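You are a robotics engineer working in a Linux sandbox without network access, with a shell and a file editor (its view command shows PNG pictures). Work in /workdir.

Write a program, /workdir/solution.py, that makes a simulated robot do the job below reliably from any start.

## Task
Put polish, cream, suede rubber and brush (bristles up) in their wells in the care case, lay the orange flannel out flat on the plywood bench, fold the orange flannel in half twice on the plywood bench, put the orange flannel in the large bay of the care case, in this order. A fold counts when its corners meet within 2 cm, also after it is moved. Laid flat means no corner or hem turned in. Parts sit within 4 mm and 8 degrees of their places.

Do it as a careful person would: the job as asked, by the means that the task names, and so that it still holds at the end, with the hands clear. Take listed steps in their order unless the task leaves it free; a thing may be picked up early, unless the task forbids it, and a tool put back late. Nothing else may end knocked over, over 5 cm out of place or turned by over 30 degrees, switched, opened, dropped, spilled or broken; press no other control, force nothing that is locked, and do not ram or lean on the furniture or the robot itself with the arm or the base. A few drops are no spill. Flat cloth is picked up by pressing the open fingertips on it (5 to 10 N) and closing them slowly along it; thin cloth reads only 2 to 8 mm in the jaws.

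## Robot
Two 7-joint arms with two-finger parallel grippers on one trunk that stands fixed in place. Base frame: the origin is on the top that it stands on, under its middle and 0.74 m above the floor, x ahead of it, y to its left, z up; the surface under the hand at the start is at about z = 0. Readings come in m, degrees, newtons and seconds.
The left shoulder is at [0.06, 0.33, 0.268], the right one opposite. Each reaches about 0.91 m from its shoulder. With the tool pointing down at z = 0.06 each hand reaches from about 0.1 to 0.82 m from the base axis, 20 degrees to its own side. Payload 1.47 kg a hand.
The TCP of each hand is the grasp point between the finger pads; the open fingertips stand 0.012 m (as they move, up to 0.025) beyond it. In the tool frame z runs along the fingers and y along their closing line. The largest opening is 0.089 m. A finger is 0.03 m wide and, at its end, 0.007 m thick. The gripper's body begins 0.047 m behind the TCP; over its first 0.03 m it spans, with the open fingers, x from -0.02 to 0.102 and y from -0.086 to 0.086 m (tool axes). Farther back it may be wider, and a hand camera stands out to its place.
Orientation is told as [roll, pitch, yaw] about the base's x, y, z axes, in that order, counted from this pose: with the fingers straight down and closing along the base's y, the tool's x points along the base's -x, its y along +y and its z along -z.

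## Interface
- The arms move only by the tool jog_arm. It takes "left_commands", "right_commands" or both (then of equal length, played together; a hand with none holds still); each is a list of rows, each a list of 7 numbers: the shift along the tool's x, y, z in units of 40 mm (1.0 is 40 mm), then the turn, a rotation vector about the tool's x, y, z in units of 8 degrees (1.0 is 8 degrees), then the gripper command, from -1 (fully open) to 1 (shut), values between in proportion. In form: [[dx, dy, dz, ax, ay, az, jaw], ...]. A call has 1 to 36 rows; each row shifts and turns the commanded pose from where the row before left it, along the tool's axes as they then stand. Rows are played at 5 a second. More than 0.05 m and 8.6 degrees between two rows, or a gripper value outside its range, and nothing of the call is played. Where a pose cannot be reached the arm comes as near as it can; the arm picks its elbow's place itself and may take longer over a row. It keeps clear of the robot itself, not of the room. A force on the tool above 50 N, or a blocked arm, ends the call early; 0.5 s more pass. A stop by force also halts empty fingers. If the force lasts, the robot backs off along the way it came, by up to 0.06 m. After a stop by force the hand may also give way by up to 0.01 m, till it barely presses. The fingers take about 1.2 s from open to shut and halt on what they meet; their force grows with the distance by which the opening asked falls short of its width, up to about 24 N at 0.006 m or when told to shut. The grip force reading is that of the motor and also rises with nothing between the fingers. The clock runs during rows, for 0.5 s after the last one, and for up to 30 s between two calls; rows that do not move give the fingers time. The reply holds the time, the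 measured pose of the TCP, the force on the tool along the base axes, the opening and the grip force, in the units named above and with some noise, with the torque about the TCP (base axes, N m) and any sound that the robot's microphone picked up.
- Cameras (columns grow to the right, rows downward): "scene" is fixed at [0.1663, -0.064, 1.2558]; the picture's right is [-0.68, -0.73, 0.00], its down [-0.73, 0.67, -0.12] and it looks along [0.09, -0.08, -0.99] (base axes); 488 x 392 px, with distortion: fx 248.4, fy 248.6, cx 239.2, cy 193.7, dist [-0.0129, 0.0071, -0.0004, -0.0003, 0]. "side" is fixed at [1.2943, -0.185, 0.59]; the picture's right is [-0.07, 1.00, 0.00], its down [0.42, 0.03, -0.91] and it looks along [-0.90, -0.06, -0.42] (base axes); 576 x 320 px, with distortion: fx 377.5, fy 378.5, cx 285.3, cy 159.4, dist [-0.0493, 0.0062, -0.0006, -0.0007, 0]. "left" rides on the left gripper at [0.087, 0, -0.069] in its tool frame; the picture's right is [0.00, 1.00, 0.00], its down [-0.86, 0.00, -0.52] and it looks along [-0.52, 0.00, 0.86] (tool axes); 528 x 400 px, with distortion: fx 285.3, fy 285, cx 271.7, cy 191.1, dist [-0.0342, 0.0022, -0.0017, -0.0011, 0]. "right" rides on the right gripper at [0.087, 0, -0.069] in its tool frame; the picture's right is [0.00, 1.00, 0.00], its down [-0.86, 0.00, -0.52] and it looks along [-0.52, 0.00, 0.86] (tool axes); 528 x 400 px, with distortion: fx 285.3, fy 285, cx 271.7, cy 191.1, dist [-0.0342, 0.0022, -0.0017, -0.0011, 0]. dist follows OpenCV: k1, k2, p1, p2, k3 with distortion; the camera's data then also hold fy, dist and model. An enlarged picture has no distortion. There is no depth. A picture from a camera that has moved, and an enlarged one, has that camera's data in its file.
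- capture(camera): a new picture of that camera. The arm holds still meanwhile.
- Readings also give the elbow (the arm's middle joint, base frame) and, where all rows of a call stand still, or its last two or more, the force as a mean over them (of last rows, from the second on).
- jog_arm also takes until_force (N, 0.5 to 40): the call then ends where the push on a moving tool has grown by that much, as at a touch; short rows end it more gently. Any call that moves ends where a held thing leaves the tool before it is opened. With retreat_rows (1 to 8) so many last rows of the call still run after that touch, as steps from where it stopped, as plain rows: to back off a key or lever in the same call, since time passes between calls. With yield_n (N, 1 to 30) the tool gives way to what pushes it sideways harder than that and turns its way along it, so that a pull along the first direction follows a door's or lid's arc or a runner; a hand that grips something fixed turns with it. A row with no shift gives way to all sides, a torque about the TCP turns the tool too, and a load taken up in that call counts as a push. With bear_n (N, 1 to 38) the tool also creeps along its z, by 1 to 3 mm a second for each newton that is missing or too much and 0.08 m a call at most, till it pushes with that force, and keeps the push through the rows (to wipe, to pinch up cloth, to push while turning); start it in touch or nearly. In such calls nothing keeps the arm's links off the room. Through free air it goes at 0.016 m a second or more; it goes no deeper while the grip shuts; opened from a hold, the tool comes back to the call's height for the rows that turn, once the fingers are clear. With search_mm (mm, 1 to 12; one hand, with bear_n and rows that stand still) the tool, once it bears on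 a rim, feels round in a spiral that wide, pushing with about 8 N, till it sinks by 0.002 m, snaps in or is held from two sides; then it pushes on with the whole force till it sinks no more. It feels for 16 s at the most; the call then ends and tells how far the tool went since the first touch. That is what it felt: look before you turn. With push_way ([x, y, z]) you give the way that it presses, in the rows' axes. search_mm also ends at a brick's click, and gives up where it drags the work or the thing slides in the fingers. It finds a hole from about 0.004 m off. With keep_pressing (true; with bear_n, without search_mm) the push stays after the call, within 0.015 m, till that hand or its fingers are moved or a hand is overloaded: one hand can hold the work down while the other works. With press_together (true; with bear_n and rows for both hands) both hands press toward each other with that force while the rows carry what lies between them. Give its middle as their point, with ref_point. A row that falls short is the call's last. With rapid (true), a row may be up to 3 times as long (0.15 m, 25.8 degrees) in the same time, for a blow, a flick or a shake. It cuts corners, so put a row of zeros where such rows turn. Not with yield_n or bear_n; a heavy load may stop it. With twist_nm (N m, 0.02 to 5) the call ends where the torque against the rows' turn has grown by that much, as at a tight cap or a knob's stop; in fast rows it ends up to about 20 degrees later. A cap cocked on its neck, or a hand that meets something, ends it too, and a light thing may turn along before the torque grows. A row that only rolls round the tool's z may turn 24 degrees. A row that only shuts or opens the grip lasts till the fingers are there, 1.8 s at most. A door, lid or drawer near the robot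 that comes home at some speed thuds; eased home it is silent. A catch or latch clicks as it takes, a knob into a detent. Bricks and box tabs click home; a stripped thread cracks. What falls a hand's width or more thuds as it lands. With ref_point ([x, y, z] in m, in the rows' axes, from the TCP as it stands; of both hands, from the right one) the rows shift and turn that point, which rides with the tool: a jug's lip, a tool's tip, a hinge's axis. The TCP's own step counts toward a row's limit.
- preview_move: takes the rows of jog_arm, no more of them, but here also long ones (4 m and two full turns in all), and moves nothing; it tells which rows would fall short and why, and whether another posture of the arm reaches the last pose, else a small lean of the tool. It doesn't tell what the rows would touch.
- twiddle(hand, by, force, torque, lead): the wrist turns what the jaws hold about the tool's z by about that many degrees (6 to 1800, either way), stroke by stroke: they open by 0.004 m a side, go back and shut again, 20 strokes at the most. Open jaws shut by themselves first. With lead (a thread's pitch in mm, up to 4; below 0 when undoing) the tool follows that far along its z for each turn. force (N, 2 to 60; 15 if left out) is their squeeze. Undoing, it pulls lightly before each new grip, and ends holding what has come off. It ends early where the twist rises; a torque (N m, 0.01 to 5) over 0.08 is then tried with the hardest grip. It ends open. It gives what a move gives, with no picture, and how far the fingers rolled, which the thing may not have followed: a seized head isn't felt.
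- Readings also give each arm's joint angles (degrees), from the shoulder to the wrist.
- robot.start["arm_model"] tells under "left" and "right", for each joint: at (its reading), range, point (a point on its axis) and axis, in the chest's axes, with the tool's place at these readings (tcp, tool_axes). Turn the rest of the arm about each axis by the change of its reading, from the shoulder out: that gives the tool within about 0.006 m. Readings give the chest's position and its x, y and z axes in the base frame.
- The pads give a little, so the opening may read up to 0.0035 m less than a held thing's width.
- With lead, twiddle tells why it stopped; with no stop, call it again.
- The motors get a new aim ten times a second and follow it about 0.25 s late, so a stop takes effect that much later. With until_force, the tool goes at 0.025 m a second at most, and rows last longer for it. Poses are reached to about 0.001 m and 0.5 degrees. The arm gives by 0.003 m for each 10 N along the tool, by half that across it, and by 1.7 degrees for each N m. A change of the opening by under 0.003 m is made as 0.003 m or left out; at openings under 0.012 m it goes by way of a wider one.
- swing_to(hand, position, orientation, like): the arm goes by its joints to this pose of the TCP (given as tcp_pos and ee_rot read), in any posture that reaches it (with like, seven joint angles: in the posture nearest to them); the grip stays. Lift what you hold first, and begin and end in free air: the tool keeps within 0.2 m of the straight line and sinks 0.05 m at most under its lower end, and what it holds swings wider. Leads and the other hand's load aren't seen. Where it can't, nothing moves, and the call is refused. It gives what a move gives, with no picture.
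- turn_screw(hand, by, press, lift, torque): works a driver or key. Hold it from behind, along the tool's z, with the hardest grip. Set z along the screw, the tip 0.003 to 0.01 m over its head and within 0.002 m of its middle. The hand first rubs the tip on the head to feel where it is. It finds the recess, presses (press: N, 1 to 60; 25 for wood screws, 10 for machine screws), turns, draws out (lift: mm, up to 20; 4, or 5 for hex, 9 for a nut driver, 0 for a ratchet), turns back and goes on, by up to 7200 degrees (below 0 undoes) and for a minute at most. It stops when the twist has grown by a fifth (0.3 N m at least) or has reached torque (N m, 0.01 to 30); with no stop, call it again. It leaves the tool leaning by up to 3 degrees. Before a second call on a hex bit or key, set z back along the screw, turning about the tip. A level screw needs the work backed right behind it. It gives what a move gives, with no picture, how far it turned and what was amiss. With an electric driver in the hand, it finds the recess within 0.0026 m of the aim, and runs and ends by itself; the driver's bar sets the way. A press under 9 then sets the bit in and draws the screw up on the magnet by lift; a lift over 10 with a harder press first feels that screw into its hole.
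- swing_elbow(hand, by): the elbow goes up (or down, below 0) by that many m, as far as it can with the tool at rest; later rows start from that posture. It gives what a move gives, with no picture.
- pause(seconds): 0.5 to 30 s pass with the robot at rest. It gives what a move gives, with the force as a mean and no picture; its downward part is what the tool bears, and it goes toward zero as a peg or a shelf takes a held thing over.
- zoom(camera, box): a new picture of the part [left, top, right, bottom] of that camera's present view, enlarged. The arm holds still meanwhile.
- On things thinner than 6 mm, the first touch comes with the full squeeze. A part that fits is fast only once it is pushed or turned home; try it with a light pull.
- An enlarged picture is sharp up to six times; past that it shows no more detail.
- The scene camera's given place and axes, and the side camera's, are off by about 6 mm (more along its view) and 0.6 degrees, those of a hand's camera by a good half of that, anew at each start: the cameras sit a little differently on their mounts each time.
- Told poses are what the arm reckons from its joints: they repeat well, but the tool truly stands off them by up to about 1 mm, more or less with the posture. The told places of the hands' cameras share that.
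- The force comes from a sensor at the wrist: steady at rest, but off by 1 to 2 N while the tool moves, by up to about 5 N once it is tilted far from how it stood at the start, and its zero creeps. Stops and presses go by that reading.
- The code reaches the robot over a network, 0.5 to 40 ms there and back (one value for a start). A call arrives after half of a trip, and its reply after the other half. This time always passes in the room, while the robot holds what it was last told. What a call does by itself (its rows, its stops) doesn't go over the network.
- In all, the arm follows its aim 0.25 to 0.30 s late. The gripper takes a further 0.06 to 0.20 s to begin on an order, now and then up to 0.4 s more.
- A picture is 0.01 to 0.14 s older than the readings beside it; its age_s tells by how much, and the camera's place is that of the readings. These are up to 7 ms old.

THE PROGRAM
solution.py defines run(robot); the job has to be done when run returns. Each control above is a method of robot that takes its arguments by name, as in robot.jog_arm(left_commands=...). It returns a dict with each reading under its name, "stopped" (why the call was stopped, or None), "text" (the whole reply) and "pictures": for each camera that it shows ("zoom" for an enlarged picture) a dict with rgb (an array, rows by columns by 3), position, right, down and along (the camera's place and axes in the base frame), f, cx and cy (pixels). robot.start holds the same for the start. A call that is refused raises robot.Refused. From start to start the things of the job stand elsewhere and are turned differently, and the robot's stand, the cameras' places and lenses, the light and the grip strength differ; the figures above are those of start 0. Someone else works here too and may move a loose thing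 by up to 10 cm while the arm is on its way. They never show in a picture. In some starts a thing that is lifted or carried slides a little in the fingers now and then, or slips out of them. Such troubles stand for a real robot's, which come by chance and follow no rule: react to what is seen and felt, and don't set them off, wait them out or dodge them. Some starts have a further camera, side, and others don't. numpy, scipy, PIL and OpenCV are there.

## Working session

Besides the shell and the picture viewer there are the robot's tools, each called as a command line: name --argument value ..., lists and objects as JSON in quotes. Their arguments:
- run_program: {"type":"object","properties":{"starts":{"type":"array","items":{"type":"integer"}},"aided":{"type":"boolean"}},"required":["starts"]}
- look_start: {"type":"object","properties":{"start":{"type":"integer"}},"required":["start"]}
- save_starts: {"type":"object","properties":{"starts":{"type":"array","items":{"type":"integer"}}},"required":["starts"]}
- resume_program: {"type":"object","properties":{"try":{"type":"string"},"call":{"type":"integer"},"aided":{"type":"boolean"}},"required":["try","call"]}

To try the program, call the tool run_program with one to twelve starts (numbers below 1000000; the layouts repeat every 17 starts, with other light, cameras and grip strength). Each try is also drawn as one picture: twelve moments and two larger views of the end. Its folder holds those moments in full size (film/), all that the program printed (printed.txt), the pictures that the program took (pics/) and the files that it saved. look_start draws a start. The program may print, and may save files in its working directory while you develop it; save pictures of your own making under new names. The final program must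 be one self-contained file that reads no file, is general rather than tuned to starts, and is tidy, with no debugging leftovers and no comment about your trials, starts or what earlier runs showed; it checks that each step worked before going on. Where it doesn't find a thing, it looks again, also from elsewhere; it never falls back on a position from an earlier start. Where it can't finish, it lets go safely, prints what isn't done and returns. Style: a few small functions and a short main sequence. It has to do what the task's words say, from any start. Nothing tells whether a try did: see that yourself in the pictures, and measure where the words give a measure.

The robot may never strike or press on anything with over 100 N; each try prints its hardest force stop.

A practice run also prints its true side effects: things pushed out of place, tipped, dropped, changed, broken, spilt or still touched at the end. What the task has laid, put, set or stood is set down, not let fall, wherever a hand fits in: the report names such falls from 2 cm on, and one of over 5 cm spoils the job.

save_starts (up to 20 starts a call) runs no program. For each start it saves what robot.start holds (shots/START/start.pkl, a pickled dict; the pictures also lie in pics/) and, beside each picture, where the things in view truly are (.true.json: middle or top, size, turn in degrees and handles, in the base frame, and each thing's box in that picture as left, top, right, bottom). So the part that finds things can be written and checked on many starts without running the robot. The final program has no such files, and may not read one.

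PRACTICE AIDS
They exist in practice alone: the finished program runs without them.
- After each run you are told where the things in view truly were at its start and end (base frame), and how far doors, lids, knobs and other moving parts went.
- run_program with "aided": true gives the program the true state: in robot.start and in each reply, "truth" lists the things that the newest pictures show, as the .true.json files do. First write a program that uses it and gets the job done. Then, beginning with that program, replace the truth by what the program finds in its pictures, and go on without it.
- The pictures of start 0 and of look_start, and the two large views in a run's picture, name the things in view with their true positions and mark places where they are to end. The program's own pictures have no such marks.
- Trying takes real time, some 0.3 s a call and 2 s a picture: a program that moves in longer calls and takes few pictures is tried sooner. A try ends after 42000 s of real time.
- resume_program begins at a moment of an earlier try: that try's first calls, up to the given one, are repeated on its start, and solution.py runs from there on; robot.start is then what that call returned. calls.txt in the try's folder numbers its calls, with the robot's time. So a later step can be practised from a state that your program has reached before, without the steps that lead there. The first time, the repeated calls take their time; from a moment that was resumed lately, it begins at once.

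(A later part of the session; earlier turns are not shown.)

```bash
cd /workdir; ls; ls dev runs | head -120; wc -l src/*.py; cat src/p1.py src/p2.py
```

```text
dev
pics
runs
shots
solution.py
src
start0
dev:
c0.py
c1.py
c2.py
c3.py
c4.py
c5.py
c6.py
c7.py
cl.py
cl.sh
cs.sh
d2.py
dbg.py
e1.py
e2.py
e3.py
e4.py
e5.py
e6.py
e7.py
ed.py
fv.py
kin.py
ld.py
lib0.py
lib1.py
mk.sh
model.py
mont.py
off.py
r1.py
see.py
sl.sh
tp.py
view.py
x1.py
x2.py
x3.py
x4.py
x5.py

runs:
002_start0
003_start0
004_start0
004_start1
004_start2
004_start3
004_start4
004_start5
005_start1
005_start3
006_start0
007_start1
007_start11
007_start6
008_start0
009_start11
009_start6
009_start8
010_start0
010_start1
010_start11
010_start12
010_start13
010_start15
010_start16
010_start2
010_start4
010_start6
010_start7
010_start8
011_start11
011_start15
012_start0
012_start1
012_start12
012_start6
013_start6
014_start0
014_start1
014_start12
014_start13
014_start2
014_start6
015_start1
015_start16
015_start2
015_start4
015_start5
015_start7
016_start16
017_start1
017_start2
017_start4
017_start5
017_start7
018_start2
019_start2
020_start2
021_start2
022_start0
023_start0
023_start10
024_start0
024_start10
025_start0
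025_start9
026_start0
027_start0
028_start0
029_start0
030_start0
031_start0
032_start0
033_start0
034_start0
035_start0
036_start0
  291 src/p1.py
  112 src/p2.py
  282 src/p3.py
  212 src/p4.py
  128 src/p5.py
  379 src/p6.py
 1404 total
"""Packs the boot-care case: the four parts into their wells, then the flannel is laid flat,
folded twice and put in the large bay.

A pose is [x, y, z, yaw, lean about x, lean about y, jaw opening] in metres and degrees.
Its yaw is not wrapped, so it also tells how far the wrist is wound.
"""
import itertools
from collections import namedtuple

import cv2
import numpy as np
from scipy import ndimage
from scipy.optimize import least_squares
from scipy.spatial.transform import Rotation

SIDE = {"left": 1, "right": -1}
OPEN = 0.0887
UP = np.array([0.0, 0.0, 1.0])
FINGERS_DOWN = np.diag([-1.0, 1.0, -1.0])


class Unfinished(Exception):
    """A step could not be done."""


class Mishap(Exception):
    """A move or a grip went wrong; the step can be tried again."""


# ---------------------------------------------------------------- geometry

def norm(v):
    return np.linalg.norm(v, axis=-1)


def unit(v):
    return np.asarray(v, float) / np.maximum(norm(v), 1e-12)[..., None]


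def heading(degrees):
    a = np.radians(degrees)
    return np.stack([np.cos(a), np.sin(a), 0 * a], -1)


def bearing(v):
    return np.degrees(np.arctan2(v[1], v[0]))


def wrap(angle, period=360):
    return (angle + period / 2) % period - period / 2


def turn(vector):
    """Rotation matrix of a rotation vector in degrees."""
    return cv2.Rodrigues(np.radians(np.array(vector, float)))[0]


def pose(xyz, yaw, jaw=OPEN, lean=0, toward=0):
    """The fingers point `lean` degrees off the vertical, toward that bearing."""
    return np.array([*xyz, yaw, *(lean * heading(toward - 90))[:2], jaw], float)


def axes(p):
    return turn([p[4], p[5], 0]) @ turn(p[3] * UP) @ FINGERS_DOWN


def pose_of(xyz, tool, jaw):
    hinge = np.cross(-UP, tool[:, 2])
    lean = unit(hinge) * np.degrees(np.arctan2(norm(hinge), -tool[2, 2]))
    return np.array([*xyz, bearing(turn(-lean) @ -tool[:, 0]), *lean[:2], jaw])


def shifted(p, by):
    return np.r_[p[:3] + by, p[3:]]


def drawn_back(p, by):
    return shifted(p, -by * axes(p)[:, 2])


def with_jaw(p, jaw):
    return np.r_[p[:6], jaw]


def tip_length(jaw):
    """How far the fingertips stand beyond the TCP."""
    return np.interp(jaw, [0, .018, .036, .053, .071, OPEN], [.0248, .0256, .0249, .0226, .0189, .0124])


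# ---------------------------------------------------------------- room for the arms

UPPER_ARM, FOREARM = 0.2977, 0.3512
JOINT_LIMITS = np.array([[-120, -38, -175, 10, -150, 12, -168], [120, 110, 175, 176, 150, 170, 168]])  # off the wall
HAND_BALLS = np.array([
    [0, 0, .005, .022], [0, .035, -.04, .035], [0, -.035, -.04, .035], [0, .015, -.09, .045],
    [0, -.015, -.09, .045], [.091, 0, -.083, .024], [.055, 0, -.11, .015], [-.04, 0, -.103, .028],
    [0, 0, -.15, .045], [0, 0, -.2, .045], [0, 0, -.255, .058]])
POST_BALLS = np.array([[x, y, z, radius]
                       for x, y, radius, top in ((.06, .33, .06, .3), (.06, -.33, .06, .3), (0, 0, .055, .7))
                       for z in np.arange(.02, top, .04)])


def posture(hand, p):
    """The joint angles for a pose with the elbow straight up, and the places of wrist, elbow and shoulder."""
    side, tool = SIDE[hand], axes(p)
    shoulder, along = np.array([0.06, 0.33 * side, 0.268]), tool[:, 2]
    heel = p[:3] - 0.247 * along
    forearm = unit((heel - shoulder) * [1, 1, 0]) - 0.5 * UP
    for _ in range(5):
        out = unit(forearm - forearm @ along * along)
        wrist = heel - 0.076 * out
        span, u = norm(wrist - shoulder), unit(wrist - shoulder)
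        v = unit(UP - u[2] * u)
        foot = np.clip((UPPER_ARM**2 + span**2 - FOREARM**2) / (2 * span), -UPPER_ARM, UPPER_ARM)
        upper = foot * u + np.sqrt(UPPER_ARM**2 - foot**2) * v
        line = unit(wrist - shoulder - upper)
        forearm = unit(line + 0.226 * (line @ v * u - line @ u * v))
    outward, across = heading(bearing(u)), heading(bearing(u) + 90)
    guess = p[3] - bearing(heel - shoulder) - 180 * side
    joints = [-side * bearing(u), bearing([upper[2], upper @ outward]) - 10.2, 0,
              22.95 + np.degrees(np.arccos(np.clip(unit(upper) @ line, -1, 1))),
              side * bearing([along @ np.cross(across, forearm), -along @ across]),
              np.degrees(np.arccos(forearm @ along)), side * (guess + wrap(bearing(out @ tool) - guess))]
    return np.array(joints), wrist, shoulder + upper, shoulder


def arm_balls(hand, p):
    """Balls (x, y, z, radius) that cover hand and arm, and the margin to the arm's own limits."""
    joints, wrist, elbow, shoulder = posture(hand, p)
    arm = np.r_[np.linspace(wrist, elbow, 5), np.linspace(elbow, shoulder, 4)[1:]]
    balls = np.r_[np.c_[p[:3] + HAND_BALLS[:, :3] @ axes(p).T, HAND_BALLS[:, 3]], np.c_[arm, [0.06] * 8]]
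    slack = min((joints - JOINT_LIMITS[0]).min(), (JOINT_LIMITS[1] - joints).min())
    return balls, min(0.002 * slack, 0.642 - norm(wrist - shoulder))


def gap(a, b):
    return (norm(a[:, None, :3] - b[None, :, :3]) - a[:, None, 3] - b[None, :, 3]).min()


def room(poses):
    """Smallest margin (m) of these hands' poses to joint limits, posts, bench and each other."""
    margins, bodies = [], []
    for hand, p in poses.items():
        balls, margin = arm_balls(hand, p)
        bodies.append(balls)
        margins += [margin, gap(balls[:-6], POST_BALLS), (balls[3:, 2] - balls[3:, 3]).min()]
    return min(margins + [gap(a, b) for a, b in itertools.combinations(bodies, 2)])


def way_room(way, parts=3):
    """The same along the straight lines between each hand's poses."""
    paths = {hand: np.concatenate([np.linspace(a, b, parts + 1)[1:] for a, b in zip(poses, poses[1:])])
             for hand, poses in way.items()}
    return min(room(dict(zip(paths, poses))) for poses in zip(*paths.values()))


def wrist_yaws(hand, yaw, period=180):
    """The yaws a whole number of periods from this one that the wrist may have."""
    first = (SIDE[hand] * yaw + 60) % period - 60
    return SIDE[hand] * np.arange(first, 400, period)


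# ---------------------------------------------------------------- the arms

PARK = {"left": pose([0.42, 0.48, 0.22], 180), "right": pose([0.27, -0.69, 0.2], -220)}
TRAVEL_HEIGHT = 0.135


def lifted(p):
    return shifted(p, UP * max(0, TRAVEL_HEIGHT - p[2]))


def row(a, b):
    """The jog_arm row from pose a to pose b."""
    tool = axes(a)
    spin = Rotation.from_matrix(tool.T @ axes(b)).as_rotvec(degrees=True)
    return np.r_[tool.T @ (b[:3] - a[:3]) / 0.04, spin / 8, np.clip(1 - 2 * b[6] / OPEN, -1, 1)].tolist()


def commands(hands, path):
    """The rows of each hand along a path of (step, hand, pose)."""
    return {hand + "_commands": [row(a, b) for a, b in zip(path[:, i], path[1:, i])] for i, hand in enumerate(hands)}


class Arms:
    """Moves the hands through absolute poses and takes their cameras' pictures."""

    def __init__(self, robot):
        self.robot, self.last, self.at, self.holding = robot, robot.start, {}, set()
        self.mount = {hand: np.zeros(6) for hand in SIDE}
        self.cast = {hand: np.zeros(3) for hand in SIDE}
        for hand in SIDE:
            self.at[hand] = self.measured(hand, min(OPEN, self.width(hand)))

    def measured(self, hand, jaw):
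        tool = Rotation.from_euler("xyz", self.last[hand + "_ee_rot"], degrees=True).as_matrix()
        p = pose_of(self.last[hand + "_tcp_pos"], tool @ FINGERS_DOWN, jaw)
        p[3] += 360 * SIDE[hand] * round((self.last[hand + "_joint angles"][6] - posture(hand, p)[0][6]) / 360)
        return p

    def width(self, hand):
        return self.last[hand + "_grip_width"]

    def force(self, hand):
        return np.array(self.last[hand + "_ft_force"])

    def path(self, way, step, degrees):
        """Both hands' poses in even steps from where they are through the poses of the way."""
        path = [np.array([self.at[hand] for hand in way])]
        for goal in np.stack([np.atleast_2d(poses) for poses in way.values()], 1):
            change = goal - path[-1]
            count = np.ceil(max(norm(change[:, :3]).max() / step, norm(change[:, 3:6]).max() / degrees, 1))
            path += list(np.linspace(path[-1], goal, int(count) + 1)[1:])
        return path

    def can_go(self, way):
        """Whether the robot itself finds every pose of the way in reach."""
        try:
            return "every row is in reach" in self.robot.preview_move(**commands(way, np.array(self.path(way, 1, 50))))
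        except self.robot.Refused:
            return False

    def move(self, way, step=0.04, rest=0, **options):
        """Goes straight through the poses given for each hand. False if the robot stopped early."""
        path = self.path(way, step, 7.5)
        path = np.array(path + [path[-1]] * rest)
        for first in range(0, len(path) - 1, 36):
            piece = path[first:first + 37]
            self.last = self.robot.jog_arm(**commands(way, piece), **options)
            stopped = self.last["stopped"]
            if stopped:
                break
        if not (stopped or options) and any(norm(aim[:3] - self.last[hand + "_tcp_pos"]) > 0.003
                                            for hand, aim in zip(way, piece[-1])):
            self.last = self.robot.pause(seconds=1.0)
        for hand, aim in zip(way, piece[-1]):
            self.at[hand] = self.measured(hand, aim[6])
        return not stopped

    def feel(self, hand, force, radius_mm):
        """Bears down on a rim and feels round for the hole."""
        p = self.at[hand]
        self.last = self.robot.jog_arm(**{hand + "_commands": [row(p, p)] * 3}, bear_n=force, search_mm=radius_mm,
                                       push_way=(-axes(p)[2]).tolist())
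        self.at[hand] = self.measured(hand, p[6])

    def is_at(self, hand, p):
        return norm((self.at[hand] - p)[:3]) < 0.008 and norm((self.at[hand] - p)[3:6]) < 5

    def swing(self, hand, p):
        """Takes a hand through free air to a pose, with the elbow up. False if it does not get there."""
        if not self.is_at(hand, p):
            angles = Rotation.from_matrix(axes(p) @ FINGERS_DOWN).as_euler("xyz", degrees=True)
            try:
                self.last = self.robot.swing_to(hand=hand, position=p[:3].tolist(), orientation=angles.tolist(),
                                                like=posture(hand, p)[0].tolist())
            except self.robot.Refused:
                return False
            self.at[hand] = self.measured(hand, self.at[hand][6])
        return self.is_at(hand, p)

    def travel(self, goals):
        """Takes hands up, across and down to these poses; an idle hand parks. False if they can't get there."""
        free = [hand for hand in SIDE if hand not in self.holding]
        low = {hand: lifted(self.at[hand]) for hand in free if self.at[hand][2] < TRAVEL_HEIGHT - 0.01}
        if low and not self.move(low):
            return False
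        above = [(hand, PARK[hand]) for hand in free if hand not in goals] + [(h, lifted(p)) for h, p in goals.items()]
        for stops in [above] + [list(PARK.items()) + above] * (len(goals) == 2):
            if all(self.swing(hand, p) for hand, p in stops):
                rest = {hand: p for hand, p in goals.items() if p[2] < TRAVEL_HEIGHT or p[6] != self.at[hand][6]}
                return not rest or self.can_go(rest) and self.move(rest)
        return False

    def picture(self, hand, at=None, half=0.1):
        """A picture from a hand's camera, enlarged to `half` metres round the point `at` if given."""
        if at is None:
            picture = self.robot.capture(camera=hand)["pictures"][hand]
        else:
            tool, whole = axes(self.at[hand]), self.robot.start["pictures"].get(hand)
            whole = whole or self.picture(hand)
            seen = (at - eye(self.at[hand])) @ tool @ EYE_AXES
            middle = whole["f"] * seen[:2] / seen[2] + [whole["cx"], whole["cy"]]
            size = np.array(whole["rgb"].shape[1::-1])
            reach = size / 2 * min(1, whole["f"] * half / seen[2] / (size[1] / 2))
            middle = np.clip(middle, reach, size - reach)
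            box = np.r_[middle - reach, middle + reach].round().astype(int).tolist()
            picture = self.robot.zoom(camera=hand, box=box)["pictures"]["zoom"]
        return dict(remounted(picture, self.mount[hand]), cast=self.cast[hand])


# ---------------------------------------------------------------- cameras

EYE = np.array([0.087, 0, -0.069])
EYE_AXES = np.array([[0, -0.857, -0.515], [1, 0, 0], [0, -0.515, 0.857]])


def eye(p):
    return p[:3] + axes(p) @ EYE


def remounted(picture, error):
    """The picture with its camera shifted (m) and turned (degrees) along its own axes."""
    frame = np.c_[picture["right"], picture["down"], picture["along"]]
    right, down, along = (frame @ turn(error[3:])).T
    return dict(picture, position=picture["position"] + frame @ error[:3], right=right, down=down, along=along)


def lens(picture):
    matrix = [[picture["f"], 0, picture["cx"]], [0, picture.get("fy", picture["f"]), picture["cy"]], [0, 0, 1]]
    return np.array(matrix, float), np.array(picture.get("dist", np.zeros(5)), float)


def project(picture, points):
    matrix, (k1, k2, p1, p2, k3) = lens(picture)
    offset = points - picture["position"]
    depth = np.maximum(offset @ picture["along"], 1e-3)
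    x, y = offset @ picture["right"] / depth, offset @ picture["down"] / depth
    r = np.minimum(x * x + y * y, 2.5)
    bent = [x * k + 2 * p1 * x * y + p2 * (r + 2 * x * x), y * k + p1 * (r + 2 * y * y) + 2 * p2 * x * y]
    return np.stack(bent, -1) * np.diag(matrix)[:2] + matrix[:2, 2]


def on_plane(picture, pixels, z):
    """Where the rays through these pixels meet the level plane at height z."""
    pixels = np.asarray(pixels, float)
    flat = cv2.undistortPoints(pixels.reshape(-1, 1, 2), *lens(picture)).reshape(pixels.shape)
    rays = flat[..., :1] * picture["right"] + flat[..., 1:] * picture["down"] + picture["along"]
    return picture["position"] + rays * (z - picture["position"][2]) / np.minimum(rays[..., 2:], -1e-3)


def colours(picture, blur=1.2):
    """Per pixel: log(red/green), log(green/blue) and log(green), less the camera's colour cast."""
    logs = np.log(cv2.GaussianBlur(picture["rgb"].astype("f4"), (0, 0), blur) + 4)
    red, green, blue = np.moveaxis(logs, -1, 0)
    return np.stack([red - green, green - blue, green]) - picture["cast"][:, None, None].astype("f4")


def from_above(picture, middle, half, pitch):
    """The picture as a map of the level square round `middle`, and each map pixel's place."""
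    steps = np.arange(-half, half, pitch)
    places = middle + np.dstack([*np.meshgrid(steps, steps), np.zeros((len(steps),) * 2)])
    pixels = project(picture, places).astype("f4")
    return dict(picture, rgb=cv2.remap(picture["rgb"], pixels, None, cv2.INTER_LINEAR)), places


def smoothed(mask, close, clear):
    """The mask without gaps narrower than `close` pixels and specks narrower than `clear`."""
    for operation, size in ((cv2.MORPH_CLOSE, close), (cv2.MORPH_OPEN, clear)):
        disc = cv2.getStructuringElement(cv2.MORPH_ELLIPSE, (int(size) | 1,) * 2)
        mask = cv2.morphologyEx(mask.astype("u1"), operation, disc)
    return mask > 0


def blobs(mask, least=30):
    """The mask's connected pieces, largest first."""
    labels, count = ndimage.label(mask)
    sizes = np.bincount(labels.ravel(), minlength=count + 1)[1:]
    return [labels == i + 1 for i in np.argsort(-sizes)[:8] if sizes[i] >= least]


def border(mask):
    """The outer edge of a mask's largest piece as an index, in order round it."""
    contours, _ = cv2.findContours(mask.astype("u1"), cv2.RETR_EXTERNAL, cv2.CHAIN_APPROX_NONE)
    return tuple(max(contours, key=len)[:, 0, ::-1].T)


def rectangle(points):
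    """The rectangle that best fits an outline: (x, y, yaw of the long side) and its two sides."""
    def misfit(box):
        local = (points[:, :2] * 1000 - box[:2]) @ turn(box[2] * UP)[:2, :2]
        return (np.abs(local) - box[3:] / 2).max(1)

    centre, size, yaw = cv2.minAreaRect(points[:, :2].astype("f4") * 1000)
    x, y, yaw, *size = least_squares(misfit, np.r_[centre, yaw, size], loss="cauchy").x
    return np.array([x / 1000, y / 1000, wrap(yaw + 90 * (size[0] < size[1]), 180)]), np.sort(size)[::-1] / 1000


def view_pose(at, yaw, height, slant):
    """The camera looks at a point from this height, `slant` degrees off the vertical."""
    p = pose([0, 0, 0], yaw, OPEN, 20 - slant, yaw + 180)
    sight = heading(yaw) * np.tan(np.radians(slant)) - UP
    return shifted(p, at - sight * height - axes(p) @ EYE)


def views(arms, at, height, half=None, hands=SIDE, slants=(-28, -15, 15, 28)):
    """Yields pictures of a point from one handy place after another, each well apart from the last."""
    options = [(hand, view_pose(at, yaw, height, slant))
               for hand in hands for yaw in wrist_yaws(hand, 0, 20) for slant in slants]
    others = {**PARK, **{hand: arms.at[hand] for hand in arms.holding}}
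    options = [(min(0.04, room({**others, hand: p})), hand, p) for hand, p in options if hand not in arms.holding]
    options = [(margin + 0.2 * min(0, SIDE[hand] * p[1] + 0.08), hand, p) for margin, hand, p in options if margin > 0]
    while options:
        _, hand, p = max(options, key=lambda o: o[0] - 0.02 * norm((o[2] - arms.at[o[1]])[:3])
                         - 0.00005 * norm((o[2] - arms.at[o[1]])[3:6]))
        if arms.travel({hand: p}):
            yield arms.picture(hand, at if half else None, half)
            options = [o for o in options if norm(eye(o[2]) - eye(p)) > 0.45 * height]
        else:
            options = [o for o in options if o[1] != hand or norm((o[2] - p)[:3]) > 0.05 or abs(o[2][3] - p[3]) > 45]
```

```bash
cd /workdir; cat src/p3.py src/p4.py
```

```text
# ---------------------------------------------------------------- the case

BOARD_TOP, CASE_FLOOR, INSERT_TOP = 0.012, 0.017, 0.027
INSERT_COLOUR = np.array([-0.26, 0.08])
INSERT_SIZE = np.array([0.196, 0.138])
# Places in the case's own frame: from the insert's middle, y away from the large bay.
WELLS = {"polish": [0.060, -0.032], "cream": [0.060, 0.034], "rubber": [-0.0705, 0], "brush": [-0.008, 0]}
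BAY = [0, -0.173]
SEARCH_SPOTS = np.array([[.36, -.1, 0], [.2, 0, 0], [.3, -.3, 0], [.35, .2, 0], [.2, -.15, 0], [.48, -.2, 0],
                         [.35, -.48, 0], [.4, .36, 0], [.1, .12, 0], [.1, -.14, 0]])


def in_case(case, xy, z):
    """A point of the case, which is given as (x, y, yaw), in the base frame."""
    return [case[0], case[1], z] + turn(case[2] * UP) @ [xy[0], xy[1], 0]


def is_green(colour):
    return ndimage.binary_opening((colour[0] < -0.09) & (colour[1] > -0.08) & (colour[1] < 0.3), iterations=2)


def insert_in(picture, middle, half=0.15, pitch=0.0005):
    """The largest green patch round a point: its mask, and the map's colours and places."""
    plan, places = from_above(picture, np.r_[middle[:2], INSERT_TOP], half, pitch)
    colour = colours(plan)
    green = blobs(is_green(colour), 0.003 / pitch**2)
    return green[0] if green else np.zeros(colour[0].shape, bool), colour, places


def wells_in(picture, case):
    """The pixel of each empty well's middle, at half its depth."""
    green, colour, places = insert_in(picture, case)
    floors = blobs(ndimage.binary_fill_holes(green) & (colour[0] > 0.03), 3000)
    middles = [places[floor].mean(0) for floor in floors]
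    return {name: project(picture, middle) for name, xy in WELLS.items() for middle in middles
            if norm(middle - in_case(case, xy, INSERT_TOP)) < 0.012}


def case_near(arms, guess, hands):
    """Measures the case's (x, y, yaw) from straight above its insert; None if it is not there."""
    for _ in range(3):
        picture = next(views(arms, np.r_[guess[:2], INSERT_TOP], 0.26, 0.13, hands, slants=(0,)), None)
        green, _, places = insert_in(picture, guess) if picture else (np.zeros(1), 0, 0)
        if not green.any():
            return None
        case, size = rectangle(places[border(green)])
        if norm(case[:2] - guess[:2]) < 0.02 and np.abs(size - INSERT_SIZE).max() < 0.012:
            return case
        guess = case
    return None


def find_case(arms, guess=None, hands=SIDE):
    """Measures the case where it was last seen, or else looks for it all over the bench."""
    case = None if guess is None else case_near(arms, guess, hands)
    for spot in np.r_[SEARCH_SPOTS, SEARCH_SPOTS[:4]]:
        for picture in itertools.islice(views(arms, spot, 0.3), int(case is None)):
            green, _, places = insert_in(picture, spot, 0.3, 0.002)
            case = case_near(arms, places[green].mean(0), hands) if green.any() else None
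    if case is None:
        raise Unfinished("the care case was not found")
    return case


def case_still_at(picture, case):
    """Whether a close picture shows the green insert where it was measured."""
    plan, places = from_above(picture, np.r_[case[:2], INSERT_TOP], 0.2, 0.002)
    local = ((places - in_case(case, [0, 0], 0)) @ turn(case[2] * UP))[is_green(colours(plan)), :2]
    local = local[(np.abs(local) < INSERT_SIZE / 2 + 0.025).all(1)]
    astray = (np.abs(local) > INSERT_SIZE / 2 + 0.004).any(1)
    for name, xy in WELLS.items():
        astray |= (np.abs(local - xy) < SIZES[name][1::-1] / 2 - 0.009).all(1)
    return len(local) > 600 and astray.mean() < 0.015


def mount_error(sightings):
    """The camera's error on its mount that makes its sightings of the wells agree, or None."""
    depth = (CASE_FLOOR + INSERT_TOP) / 2

    def misfit(error):
        places = [np.array([on_plane(remounted(picture, error), wells[name], depth)
                            for picture, wells in sightings if name in wells]) for name in WELLS]
        spread = np.concatenate([seen - seen.mean(0) for seen in places if len(seen)])
        return np.r_[spread.ravel() / 0.0003, error[:3] / 0.003, error[3:] / 0.3]

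    if min(len(wells) for _, wells in sightings) < 3:
        return None
    fit = least_squares(misfit, np.zeros(6), x_scale=[0.001] * 3 + [0.1] * 3)
    return fit.x if np.abs(fit.fun).max() < 5 else None


def calibrate(arms, hand, case):
    """Learns a hand camera's colour cast and mounting error from views of the empty wells."""
    for _ in range(3):
        middle, sightings = np.r_[case[:2], INSERT_TOP], []
        for yaw, height, slant, aside in ((30, 0.24, 18, 0.05), (110, 0.2, 0, 0), (205, 0.24, 12, 0.05)):
            aim = middle + aside * heading((yaw + 90) * SIDE[hand])
            arms.travel({hand: view_pose(aim, yaw * SIDE[hand], height, slant)})
            picture = arms.picture(hand, middle, 0.15)
            sightings.append((picture, wells_in(picture, case)))
        error = mount_error(sightings)
        if error is not None:
            green, colour, _ = insert_in(picture, case)
            arms.cast[hand] = np.r_[np.median(colour[:2, green], 1) - INSERT_COLOUR, 0]
            arms.mount[hand] = error
            return
        case = find_case(arms, case)
    raise Unfinished("the empty wells were not found")


# ---------------------------------------------------------------- seeing the parts

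SIZES = {"polish": np.array([0.054, 0.054, 0.025]), "cream": np.array([0.040, 0.040, 0.042]),
         "rubber": np.array([0.050, 0.032, 0.024]), "brush": np.array([0.114, 0.034, 0.032])}
LIDS = {"polish": (0.0255, 0.0, 0.012), "cream": (0.020, 0.0115, 0.0115)}  # radius, least and most depth seen
BLOCKS = {"rubber": ([0, 0, 0], [0.0430, 0.0250, 0.0185]), "brush": ([0, 0, 0.0105], [0.0973, 0.0224, 0.008])}
ROUNDING = 0.003  # of the blocks' edges
STANCES = {"polish": [[0, 0, 0]], "cream": [[0, 0, 0], [0, 90, 0]],
           "rubber": [[0, 0, 0], [90, 0, 0], [0, 90, 0]], "brush": [[0, 0, 0], [90, 0, 0], [-90, 0, 0]]}
CORNERS = np.array(list(itertools.product((-0.5, 0.5), repeat=3)))
RING = heading(np.arange(0, 360, 7.5))
COMPASS = RING[::2, :2]


def part_mask(name, picture):
    """Pixels of the polish's and the cream's lid, the rubber's lit faces or the brush's bristles."""
    rg, gb, light = colours(picture)
    light = light - np.median(light)
    millimetre = picture["f"] * 0.001 / picture["position"][2]
    if name == "polish":
        return smoothed((rg - 2 * gb > 0.13) & (rg > 0.15), millimetre, 2 * millimetre)
    if name == "cream":
        return smoothed((rg + gb < -0.3) & (gb < -0.15), millimetre, millimetre)
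    if name == "rubber":
        return smoothed((np.abs(rg) < 0.08) & (np.abs(gb) < 0.045) & (light > -0.1), millimetre, 5 * millimetre)
    detail = np.abs(light - cv2.GaussianBlur(light, (0, 0), max(1.8, millimetre)))
    rough = smoothed(cv2.GaussianBlur(detail, (0, 0), 1.5 * millimetre) > 0.022, 12 * millimetre, 0)
    dark = light + 1.3 * np.maximum(0, rg + gb - 0.12) < -0.12
    grey = (np.abs(rg - 0.06) < 0.17) & (np.abs(gb - 0.04) < 0.15)
    bristles = smoothed(rough & dark & grey, 3 * millimetre, 6 * millimetre)
    core = smoothed(ndimage.binary_fill_holes(bristles), 6 * millimetre, 13 * millimetre)
    return bristles & (ndimage.distance_transform_edt(~core) < 4.5 * millimetre) & core.any()


def outlines(name, picture):
    """(pixel hull, rough place) of each patch in the picture that may be this part."""
    found, length = [], SIZES[name].max()
    patches = blobs(part_mask(name, picture), 40)
    hulls = [cv2.convexHull(np.argwhere(patch)[:, ::-1].astype("f4"))[:, 0] for patch in patches]
    for own in hulls:
        pixel = (on_plane(picture, own.mean(0), 0.03) - picture["position"]) @ picture["along"] / picture["f"]
        hull = np.concatenate([other for other in hulls if other is own or name in LIDS
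                               and norm(other[:, None] - own).max() * pixel < 1.2 * length])
        centre, size, _ = cv2.minAreaRect(hull)
        inside = (hull > 1).all() and (hull < np.array(picture["rgb"].shape[1::-1]) - 2).all()
        if inside and 0.6 * length < max(size) * pixel < 1.5 * length and 0.007 < min(size) * pixel < 2 * SIZES[name][1]:
            found.append((hull, on_plane(picture, centre, 0.03)))
    return found


def model_points(name, middle, frame, camera):
    """Points that the part's patch surely covers, and points that it surely lies within."""
    if name in BLOCKS:
        offset, size = BLOCKS[name]
        points = middle + (offset + CORNERS * size) @ frame.T
        return points[np.argsort(points[:, 2])[4 * (name == "rubber"):]], points
    radius, least, most = LIDS[name]
    top, spokes = middle + frame[:, 2] * SIZES[name][2] / 2, RING @ frame.T
    rim = top + radius * spokes
    facing = spokes @ (camera - top) > radius
    seen = np.r_[rim[facing | ((camera - top) @ frame[:, 2] > 0)], rim[facing] - least * frame[:, 2]]
    return (seen if len(seen) else rim), np.r_[rim, rim - most * frame[:, 2]]


def outline_misfit(name, middle, frame, sightings):
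    """How far (mm), in each direction of each picture, the patch's edge is from the model's."""
    misfits = []
    for picture, hull in sightings:
        least, most = [(project(picture, points) @ COMPASS.T).max(0)
                       for points in model_points(name, middle, frame, picture["position"])]
        pixel = (middle - picture["position"]) @ picture["along"] / picture["f"]
        edge = (hull @ COMPASS.T).max(0) - ROUNDING * (name in BLOCKS) / pixel
        off = 1000 * pixel * (edge - 0.9 * np.clip(edge, least, np.maximum(least, most)) - 0.1 * least)
        misfits.append(off - 0.7 * np.clip(np.median(off), -1, 1))
    return np.concatenate(misfits)


def fit_pose(name, middle, frame, sightings, free=slice(6)):
    """Refines a pose over the chosen ones of x, y, yaw, z, roll and pitch: (middle, frame, mean misfit)."""
    def moved(values):
        change = np.zeros(6)
        change[free] = values
        return middle + change[[0, 1, 3]] / 1000, turn(change[[4, 5, 2]]) @ frame

    def misfit(values):
        middle, frame = moved(values)
        rolled = frame[2, 1] * frame[2, 2] * (name == "brush")  # the bristles do not show a slight roll
        return np.r_[outline_misfit(name, middle, frame, sightings), 0.002 * values, [20 * rolled] * 5]

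    fit = least_squares(misfit, np.zeros(6)[free], loss="soft_l1", f_scale=0.4, max_nfev=25, ftol=1e-3)
    return (*moved(fit.x), np.abs(fit.fun).mean())


def tilt(axis):
    return np.degrees(np.arccos(np.clip(axis[2], -1, 1)))


def doubt(name, middle, frame, sightings):
    """Counts against a pose: upside down, or on its side with the wrong colour where its base should be."""
    if name == "rubber" or tilt(frame[:, 2]) < 50:
        return 0
    base = middle - 0.009 * frame[:, 2] + 0.013 * UP
    yellow = np.array([ndimage.map_coordinates(colours(picture, 2)[1], project(picture, base[None]).T[::-1], order=0)
                       for picture, _ in sightings])
    return (tilt(frame[:, 2]) > 115) + np.mean(yellow < 0.27 if name == "brush" else yellow > 0.09)


def fit_part(name, near, sightings, case):
    """The part's best pose in any stance, set level on the surface under it where that fits as well."""
    yaws = range(0, 360, 60) if name == "cream" else range(0, 180, 60)
    frames = [turn(yaw * UP) @ turn(stance) for stance in STANCES[name]
              for yaw in (yaws if name in BLOCKS or any(stance) else [0])]
    fits = [fit_pose(name, near, frame, sightings) for frame in frames]
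    middle, frame, misfit = min(fits, key=lambda fit: fit[2] + doubt(name, *fit[:2], sightings))
    standing = np.argmax(np.abs(frame[2]))
    if name in LIDS and standing < 2:
        return middle, frame, misfit
    axis = frame[:, standing] * np.sign(frame[2, standing])
    level = turn(unit(np.cross(axis, UP)) * tilt(axis)) @ frame
    inside = (np.abs(((middle - in_case(case, [0, -0.1], 0)) @ turn(case[2] * UP))[:2]) < [0.105, 0.175]).all()
    heights = np.array([CASE_FLOOR, INSERT_TOP] if inside else [0, BOARD_TOP]) + SIZES[name][standing] / 2
    height = heights[np.argmin(np.abs(heights - middle[2]))]
    flat = fit_pose(name, np.r_[middle[:2], height], level, sightings, slice(3))
    close = tilt(axis) < 6 and abs(height - middle[2]) < 0.004
    return flat if close or flat[2] < misfit + (0.25 if name == "polish" else 0.1) else (middle, frame, misfit)


def outline_near(name, picture, place, within):
    found = [(norm((rough - place)[:2]), i, hull, rough) for i, (hull, rough) in enumerate(outlines(name, picture))]
    return min(found)[2:] if found and min(found)[0] < within else None


def measure_part(arms, name, place, case):
    """The part's middle and axes from three close views; None if it is not near that place."""
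    for _ in range(2):
        sightings, misses = [], 0
        for picture in views(arms, place, 0.2, 0.105):
            found = outline_near(name, picture, place, 0.11)
            misses += not found
            if found:
                sightings.append((picture, found[0]))
                rough = found[1]
            if len(sightings) == 3 or misses == 2 + len(sightings):
                break
        if len(sightings) < 2:
            return None
        middle, frame, misfit = fit_part(name, rough, sightings, case)
        if misfit < 1.6 and 0 < middle[2] < 0.08:
            return middle, frame
        place = rough
    return None


def find_part(arms, name, parts, case):
    """Measures a part where it was last seen, or else looks for it all over the bench."""
    guess = parts[name][0] if name in parts else None
    found, tried = None if guess is None else measure_part(arms, name, guess, case), []
    spots = SEARCH_SPOTS[np.argsort(norm(SEARCH_SPOTS - ([0.2, -0.1, 0] if guess is None else guess)))]
    others = [middle for other, (middle, _) in parts.items() if other != name]
    for spot in np.r_[spots, spots[:4]]:
        for picture in itertools.islice(views(arms, spot, 0.3), int(found is None)):
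            for _, place in outlines(name, picture):
                free = norm(POST_BALLS[:, :2] - place[:2]).min() > 0.075
                if not found and free and norm(place - spot) < 0.25 and sum(norm(place - old) < 0.03 for old in tried) < 2:
                    tried.append(place)
                    found = measure_part(arms, name, place, case)
                    found = found if found and all(norm(found[0] - other) > 0.025 for other in others) else None
    if not found:
        raise Unfinished(f"the {name} was not found")
    return found


# ---------------------------------------------------------------- packing the parts

GRIP_HEIGHTS = {"polish": 0.0155, "cream": 0.024, "rubber": 0.0135, "brush": 0.0085}  # of the fingertips
CARRY_HEIGHT = 0.066  # of a carried part's underside
BOARD = [-0.055, -0.1, 0.34, 0.38, BOARD_TOP]  # blocks in the case's frame: middle, size, top
CASE_BLOCKS = [BOARD, [0, 0, 0.2, 0.14, INSERT_TOP], [0, -0.1, 0.21, 0.35, CASE_FLOOR],
               *([x, -0.1, 0.007, 0.35, 0.042] for x in (-0.1015, 0.1015)),
               *([0, y, 0.21, 0.007, 0.042] for y in (-0.2715, -0.0725, 0.0715))]


def solids(case, parts):
    """(middle, axes, size, is round) of all that a finger must not hit."""
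    blocks = [(in_case(case, (x, y), 0), turn(case[2] * UP), np.array([long, wide, 2 * top]), False)
              for x, y, long, wide, top in CASE_BLOCKS]
    return blocks + [(middle, frame, SIZES[name], name in LIDS) for name, (middle, frame) in parts.items()]


def clearance(p, things):
    """The least distance of the fingers and the gripper's body from these solids and the bench."""
    end, half = tip_length(p[6]), p[6] / 2
    fingers = [[x, side * (half + thick), end - back] for x in np.linspace(-0.015, 0.015, 5) for side in (-1, 1)
               for thick, back in ((0, 0), (0.007, 0), (0.007, 0.008), (0.015, 0.01), (0.016, 0.02), (0.02, 0.035))]
    body = list(itertools.product((-0.02, 0.04, 0.1), (-0.02, 0.02), [-0.047])) + [(0, -.07, -.04), (0, .07, -.04)]
    points = p[:3] + np.r_[fingers, body] @ axes(p).T
    least = points[:, 2].min()
    for middle, frame, size, is_round in things:
        local = np.abs((points - middle) @ frame)
        if is_round:
            local[:, :2] = np.c_[norm(local[:, :2]), np.zeros(len(local))]
        beyond = local - size / 2
        least = min(least, (norm(np.maximum(beyond, 0)) + np.minimum(beyond.max(1), 0)).min())
    return least


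def closing_lines(name, frame):
    """(direction, width) of each nearly level line along which the jaws can shut on a part."""
    if name in BLOCKS:
        return [(line, size) for line, size in zip(frame.T, SIZES[name]) if size < 0.07 and abs(line[2]) < 0.6]
    lying = tilt(frame[:, 2]) > 50
    return [(line, SIZES[name][0]) for line in ([unit(np.cross(frame[:, 2], UP))] if lying else RING[:24:3] @ frame.T)]


def grips(name, middle, frame):
    """Yields (fingertips' middle, fingers' direction, closing line, width, direction to be turned up, cost)."""
    size = SIZES[name]
    tops = [top for top in ([frame[:, 2], -frame[:, 2]] if name == "rubber" else [frame[:, 2]]) if tilt(top) < 125]
    for top, (line, width) in itertools.product(tops, closing_lines(name, frame)):
        sunk = min(0.003, 0.7 * size.min() - 0.02)
        if tilt(top) <= 50:
            for lean, shift in itertools.product((0, -14, 14, -26, 26), (0, -0.03, 0.03) if name == "brush" else [0]):
                along = turn(line * lean) @ -top
                edge = np.cross(line, along)
                raised = 0.01 * edge * np.sign(edge @ top) * abs(lean / 26) ** 0.5
                tip = middle + top * (GRIP_HEIGHTS[name] - size[2] / 2) + raised + shift * frame[:, 0]
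                yield tip, along, line, width, top, 0.0004 * abs(lean) + 0.2 * abs(shift)
            continue
        down = -unit(UP - line[2] * line)
        if abs(line @ top) < 0.5:  # turned upright between the jaws
            for lean in (38, 45, 52):
                along = turn(line * np.sign(line @ np.cross(top, UP)) * lean) @ -top
                yield middle + sunk * along, along, line, width, top, 0
        elif name == "brush":  # tipped so far that it settles on its back
            yield middle + sunk * down, down, line, width, unit(top - down), 0
        for lean in (0, -25, 25):  # only moved to where there is more room
            along = turn(line * lean) @ down
            yield middle + sunk * along, along, line, width, UP, 0.1 + 0.0004 * abs(lean)


def reaches(hand, tcp, tool, jaw, things):
    """Yields (merit, pose) for each winding of the wrist that has room for this place of the tool."""
    p = pose_of(tcp, tool, jaw)
    free = clearance(p, things)
    for yaw in wrist_yaws(hand, p[3], 360) if free > -0.006 else []:
        p = np.r_[p[:3], yaw, p[4:]]
        margin = min(room({**PARK, hand: q}) for q in (p, lifted(drawn_back(p, 0.07))))
        if margin > 0:
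            yield min(margin, 0.025) + 5 * min(free, 0.004) + 10 * min(free, 0), p


def half_height(name, frame):
    upward = np.abs(frame[2]) * SIZES[name] / 2
    return upward.sum() if name in BLOCKS else norm(upward[:2]) + upward[2]


def carry_way(grip, release):
    """The poses of a low carry: straight up, across, and straight down to just above the place."""
    height = max(max(grip[2], release[2]) + 0.03, release[2] - CASE_FLOOR + CARRY_HEIGHT)
    return [np.r_[p[:2], height, p[3:6], 0] for p in (grip, release)] + [with_jaw(shifted(release, 0.015 * UP), 0)]


def carry_plans(name, part, targets, things):
    """(hand, pose at the grip, pose at the release, width) of ways to bring a part to a target, the best first."""
    middle, frame = part
    options = [(merit - cost, hand, p, width, up) for tip, along, line, width, up, cost in grips(name, *part)
               for across, hand in itertools.product((line, -line), SIDE) for merit, p in reaches(
                   hand, tip - along * tip_length(width), np.c_[np.cross(across, along), across, along],
                   width + 0.016, things)]
    plans = []
    for merit, hand, p, width, up in sorted(options, key=lambda option: -option[0])[:60]:
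        level, ends = turn(unit(np.cross(up, UP)) * tilt(up)), []
        for floor, yaw in targets:
            carry = turn((yaw - bearing(level @ frame[:, 0])) * UP) @ level
            tcp = floor + UP * half_height(name, carry @ frame) + carry @ (p[:3] - middle)
            ends += [(more - 0.00004 * abs(q[3] - p[3]), q)
                     for more, q in reaches(hand, tcp, carry @ axes(p), width + 0.005, things)]
        plans += [(merit + more, hand, p, q, width) for more, q in sorted(ends, key=lambda end: -end[0])[:1]]
        if len(plans) == 20:
            break
    return [plan[1:] for plan in sorted(plans, key=lambda plan: -plan[0])]


def approach(arms, name, plans):
    """Takes a hand up to the part for the first plan that the robot can follow through. Returns that plan."""
    for hand, grip, release, width in plans:
        way = {hand: [grip, *carry_way(grip, release), release, drawn_back(release, 0.04)]}
        if way_room(way) > 0 and arms.travel({hand: with_jaw(drawn_back(grip, 0.07), OPEN)}) and arms.can_go(way):
            return hand, grip, release, width
    raise Unfinished(f"no hand has room to move the {name}")


def back_off(arms, hand, jaw):
    """Opens the jaws to this width and draws the hand back along its fingers."""
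    arms.move({hand: with_jaw(arms.at[hand], jaw)}, rest=1)
    arms.move({hand: drawn_back(arms.at[hand], 0.04)}, step=0.015)


def still_there(picture, name, part):
    found = outline_near(name, picture, part[0], 0.05)
    return found and np.abs(outline_misfit(name, *part, [(picture, found[0])])).mean() < 2.5


def pick(arms, hand, grip, width):
    """Goes down round a part and grips it. Backs off if the way is blocked or the width is wrong."""
    arms.move({hand: drawn_back(grip, 0.035)}, step=0.015, rest=2)
    if arms.move({hand: grip}, step=0.01, until_force=6) or norm((arms.at[hand] - grip)[:3]) < 0.003:
        arms.move({hand: with_jaw(arms.at[hand], 0)}, rest=2)
        if abs(arms.width(hand) - width) < 0.007:
            return True
    back_off(arms, hand, max(grip[6], arms.width(hand) + 0.008))
    return False


def lower(arms, hand, release, case=None):
    """Carries the gripped part low to its place and lowers it till it stands; into a well if the case is given."""
    *across, above = carry_way(arms.at[hand], release)
    if not arms.move({hand: across}, step=0.025) or case is not None and not case_still_at(arms.picture(hand), case):
        return False
    if arms.move({hand: above}, step=0.01, until_force=5):
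        arms.move({hand: with_jaw(shifted(release, -0.003 * UP), 0)}, step=0.003, until_force=4)
    if case is not None and 0.0055 < arms.at[hand][2] - release[2] < 0.014:
        arms.feel(hand, 6, 4)
    return arms.at[hand][2] - release[2] < 0.0055


def set_down(arms, hand, grip, release, case):
    """Sets the gripped part down at its place, or else back where it was. Returns the pose at which it let go."""
    if not lower(arms, hand, release, case) and arms.width(hand) > 0.01:
        lower(arms, hand, grip)
        arms.move({hand: shifted(arms.at[hand], -0.1 * UP)}, until_force=3)
    let_go = arms.at[hand]
    back_off(arms, hand, max(arms.width(hand) + 0.006, release[6]))
    return let_go


def is_seated(name, part, case):
    middle, frame = part
    off = middle - in_case(case, WELLS[name], CASE_FLOOR + SIZES[name][2] / 2)
    askew = abs(wrap(bearing(frame[:, 0]) - case[2] - 90, 180)) if name in BLOCKS else 0
    return norm(off[:2]) < 0.0035 and abs(off[2]) < 0.004 and abs(frame[2, 2]) > 0.995 and askew < 6


def targets_for(name, frame, case):
    """(point of the floor, yaw) for a level part in its well, or for a tilted one in the large bay."""
    if abs(frame[2, 2]) > 0.995:
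        yaws = (90, 270) if name in BLOCKS else range(0, 360, 15)
        return True, [(in_case(case, WELLS[name], CASE_FLOOR), case[2] + yaw) for yaw in yaws]
    return False, [(in_case(case, np.add(BAY, [-0.01, 0.01]), CASE_FLOOR), yaw) for yaw in range(0, 360, 30)]


def pack(arms, name, parts, case):
    """Seats a part in its well, first standing it up in the large bay if need be. Returns the case's place."""
    doubted = None
    for _ in range(12):
        part = parts[name]
        if is_seated(name, part, case) or is_seated(name, part, case := find_case(arms, case)):
            return case
        to_well, targets = targets_for(name, part[1], case)
        things = solids(case, {other: place for other, place in parts.items() if other != name})
        hand, grip, release, width = approach(arms, name, carry_plans(name, part, targets, things))
        unmoved = doubted is not None and norm(doubted - part[0]) < 0.004
        if not (unmoved or still_there(arms.picture(hand), name, part)):
            doubted = part[0]
        elif pick(arms, hand, grip, width):
            let_go = set_down(arms, hand, grip, release, case if to_well else None)
            parts[name] = np.r_[(let_go[:3] + axes(let_go)[:, 2] * tip_length(width))[:2], 0.03], part[1]
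        parts[name] = find_part(arms, name, parts, case)
    raise Unfinished(f"the {name} is not in its well")


def pack_parts(arms):
    """Finds the case and the parts and seats them in the task's order. Returns the case's place."""
    case = find_case(arms)
    for hand in SIDE:
        calibrate(arms, hand, case)
    parts = {}
    for name in WELLS:
        parts[name] = find_part(arms, name, parts, case)
    for name in WELLS:
        case = pack(arms, name, parts, case)
    return case
```

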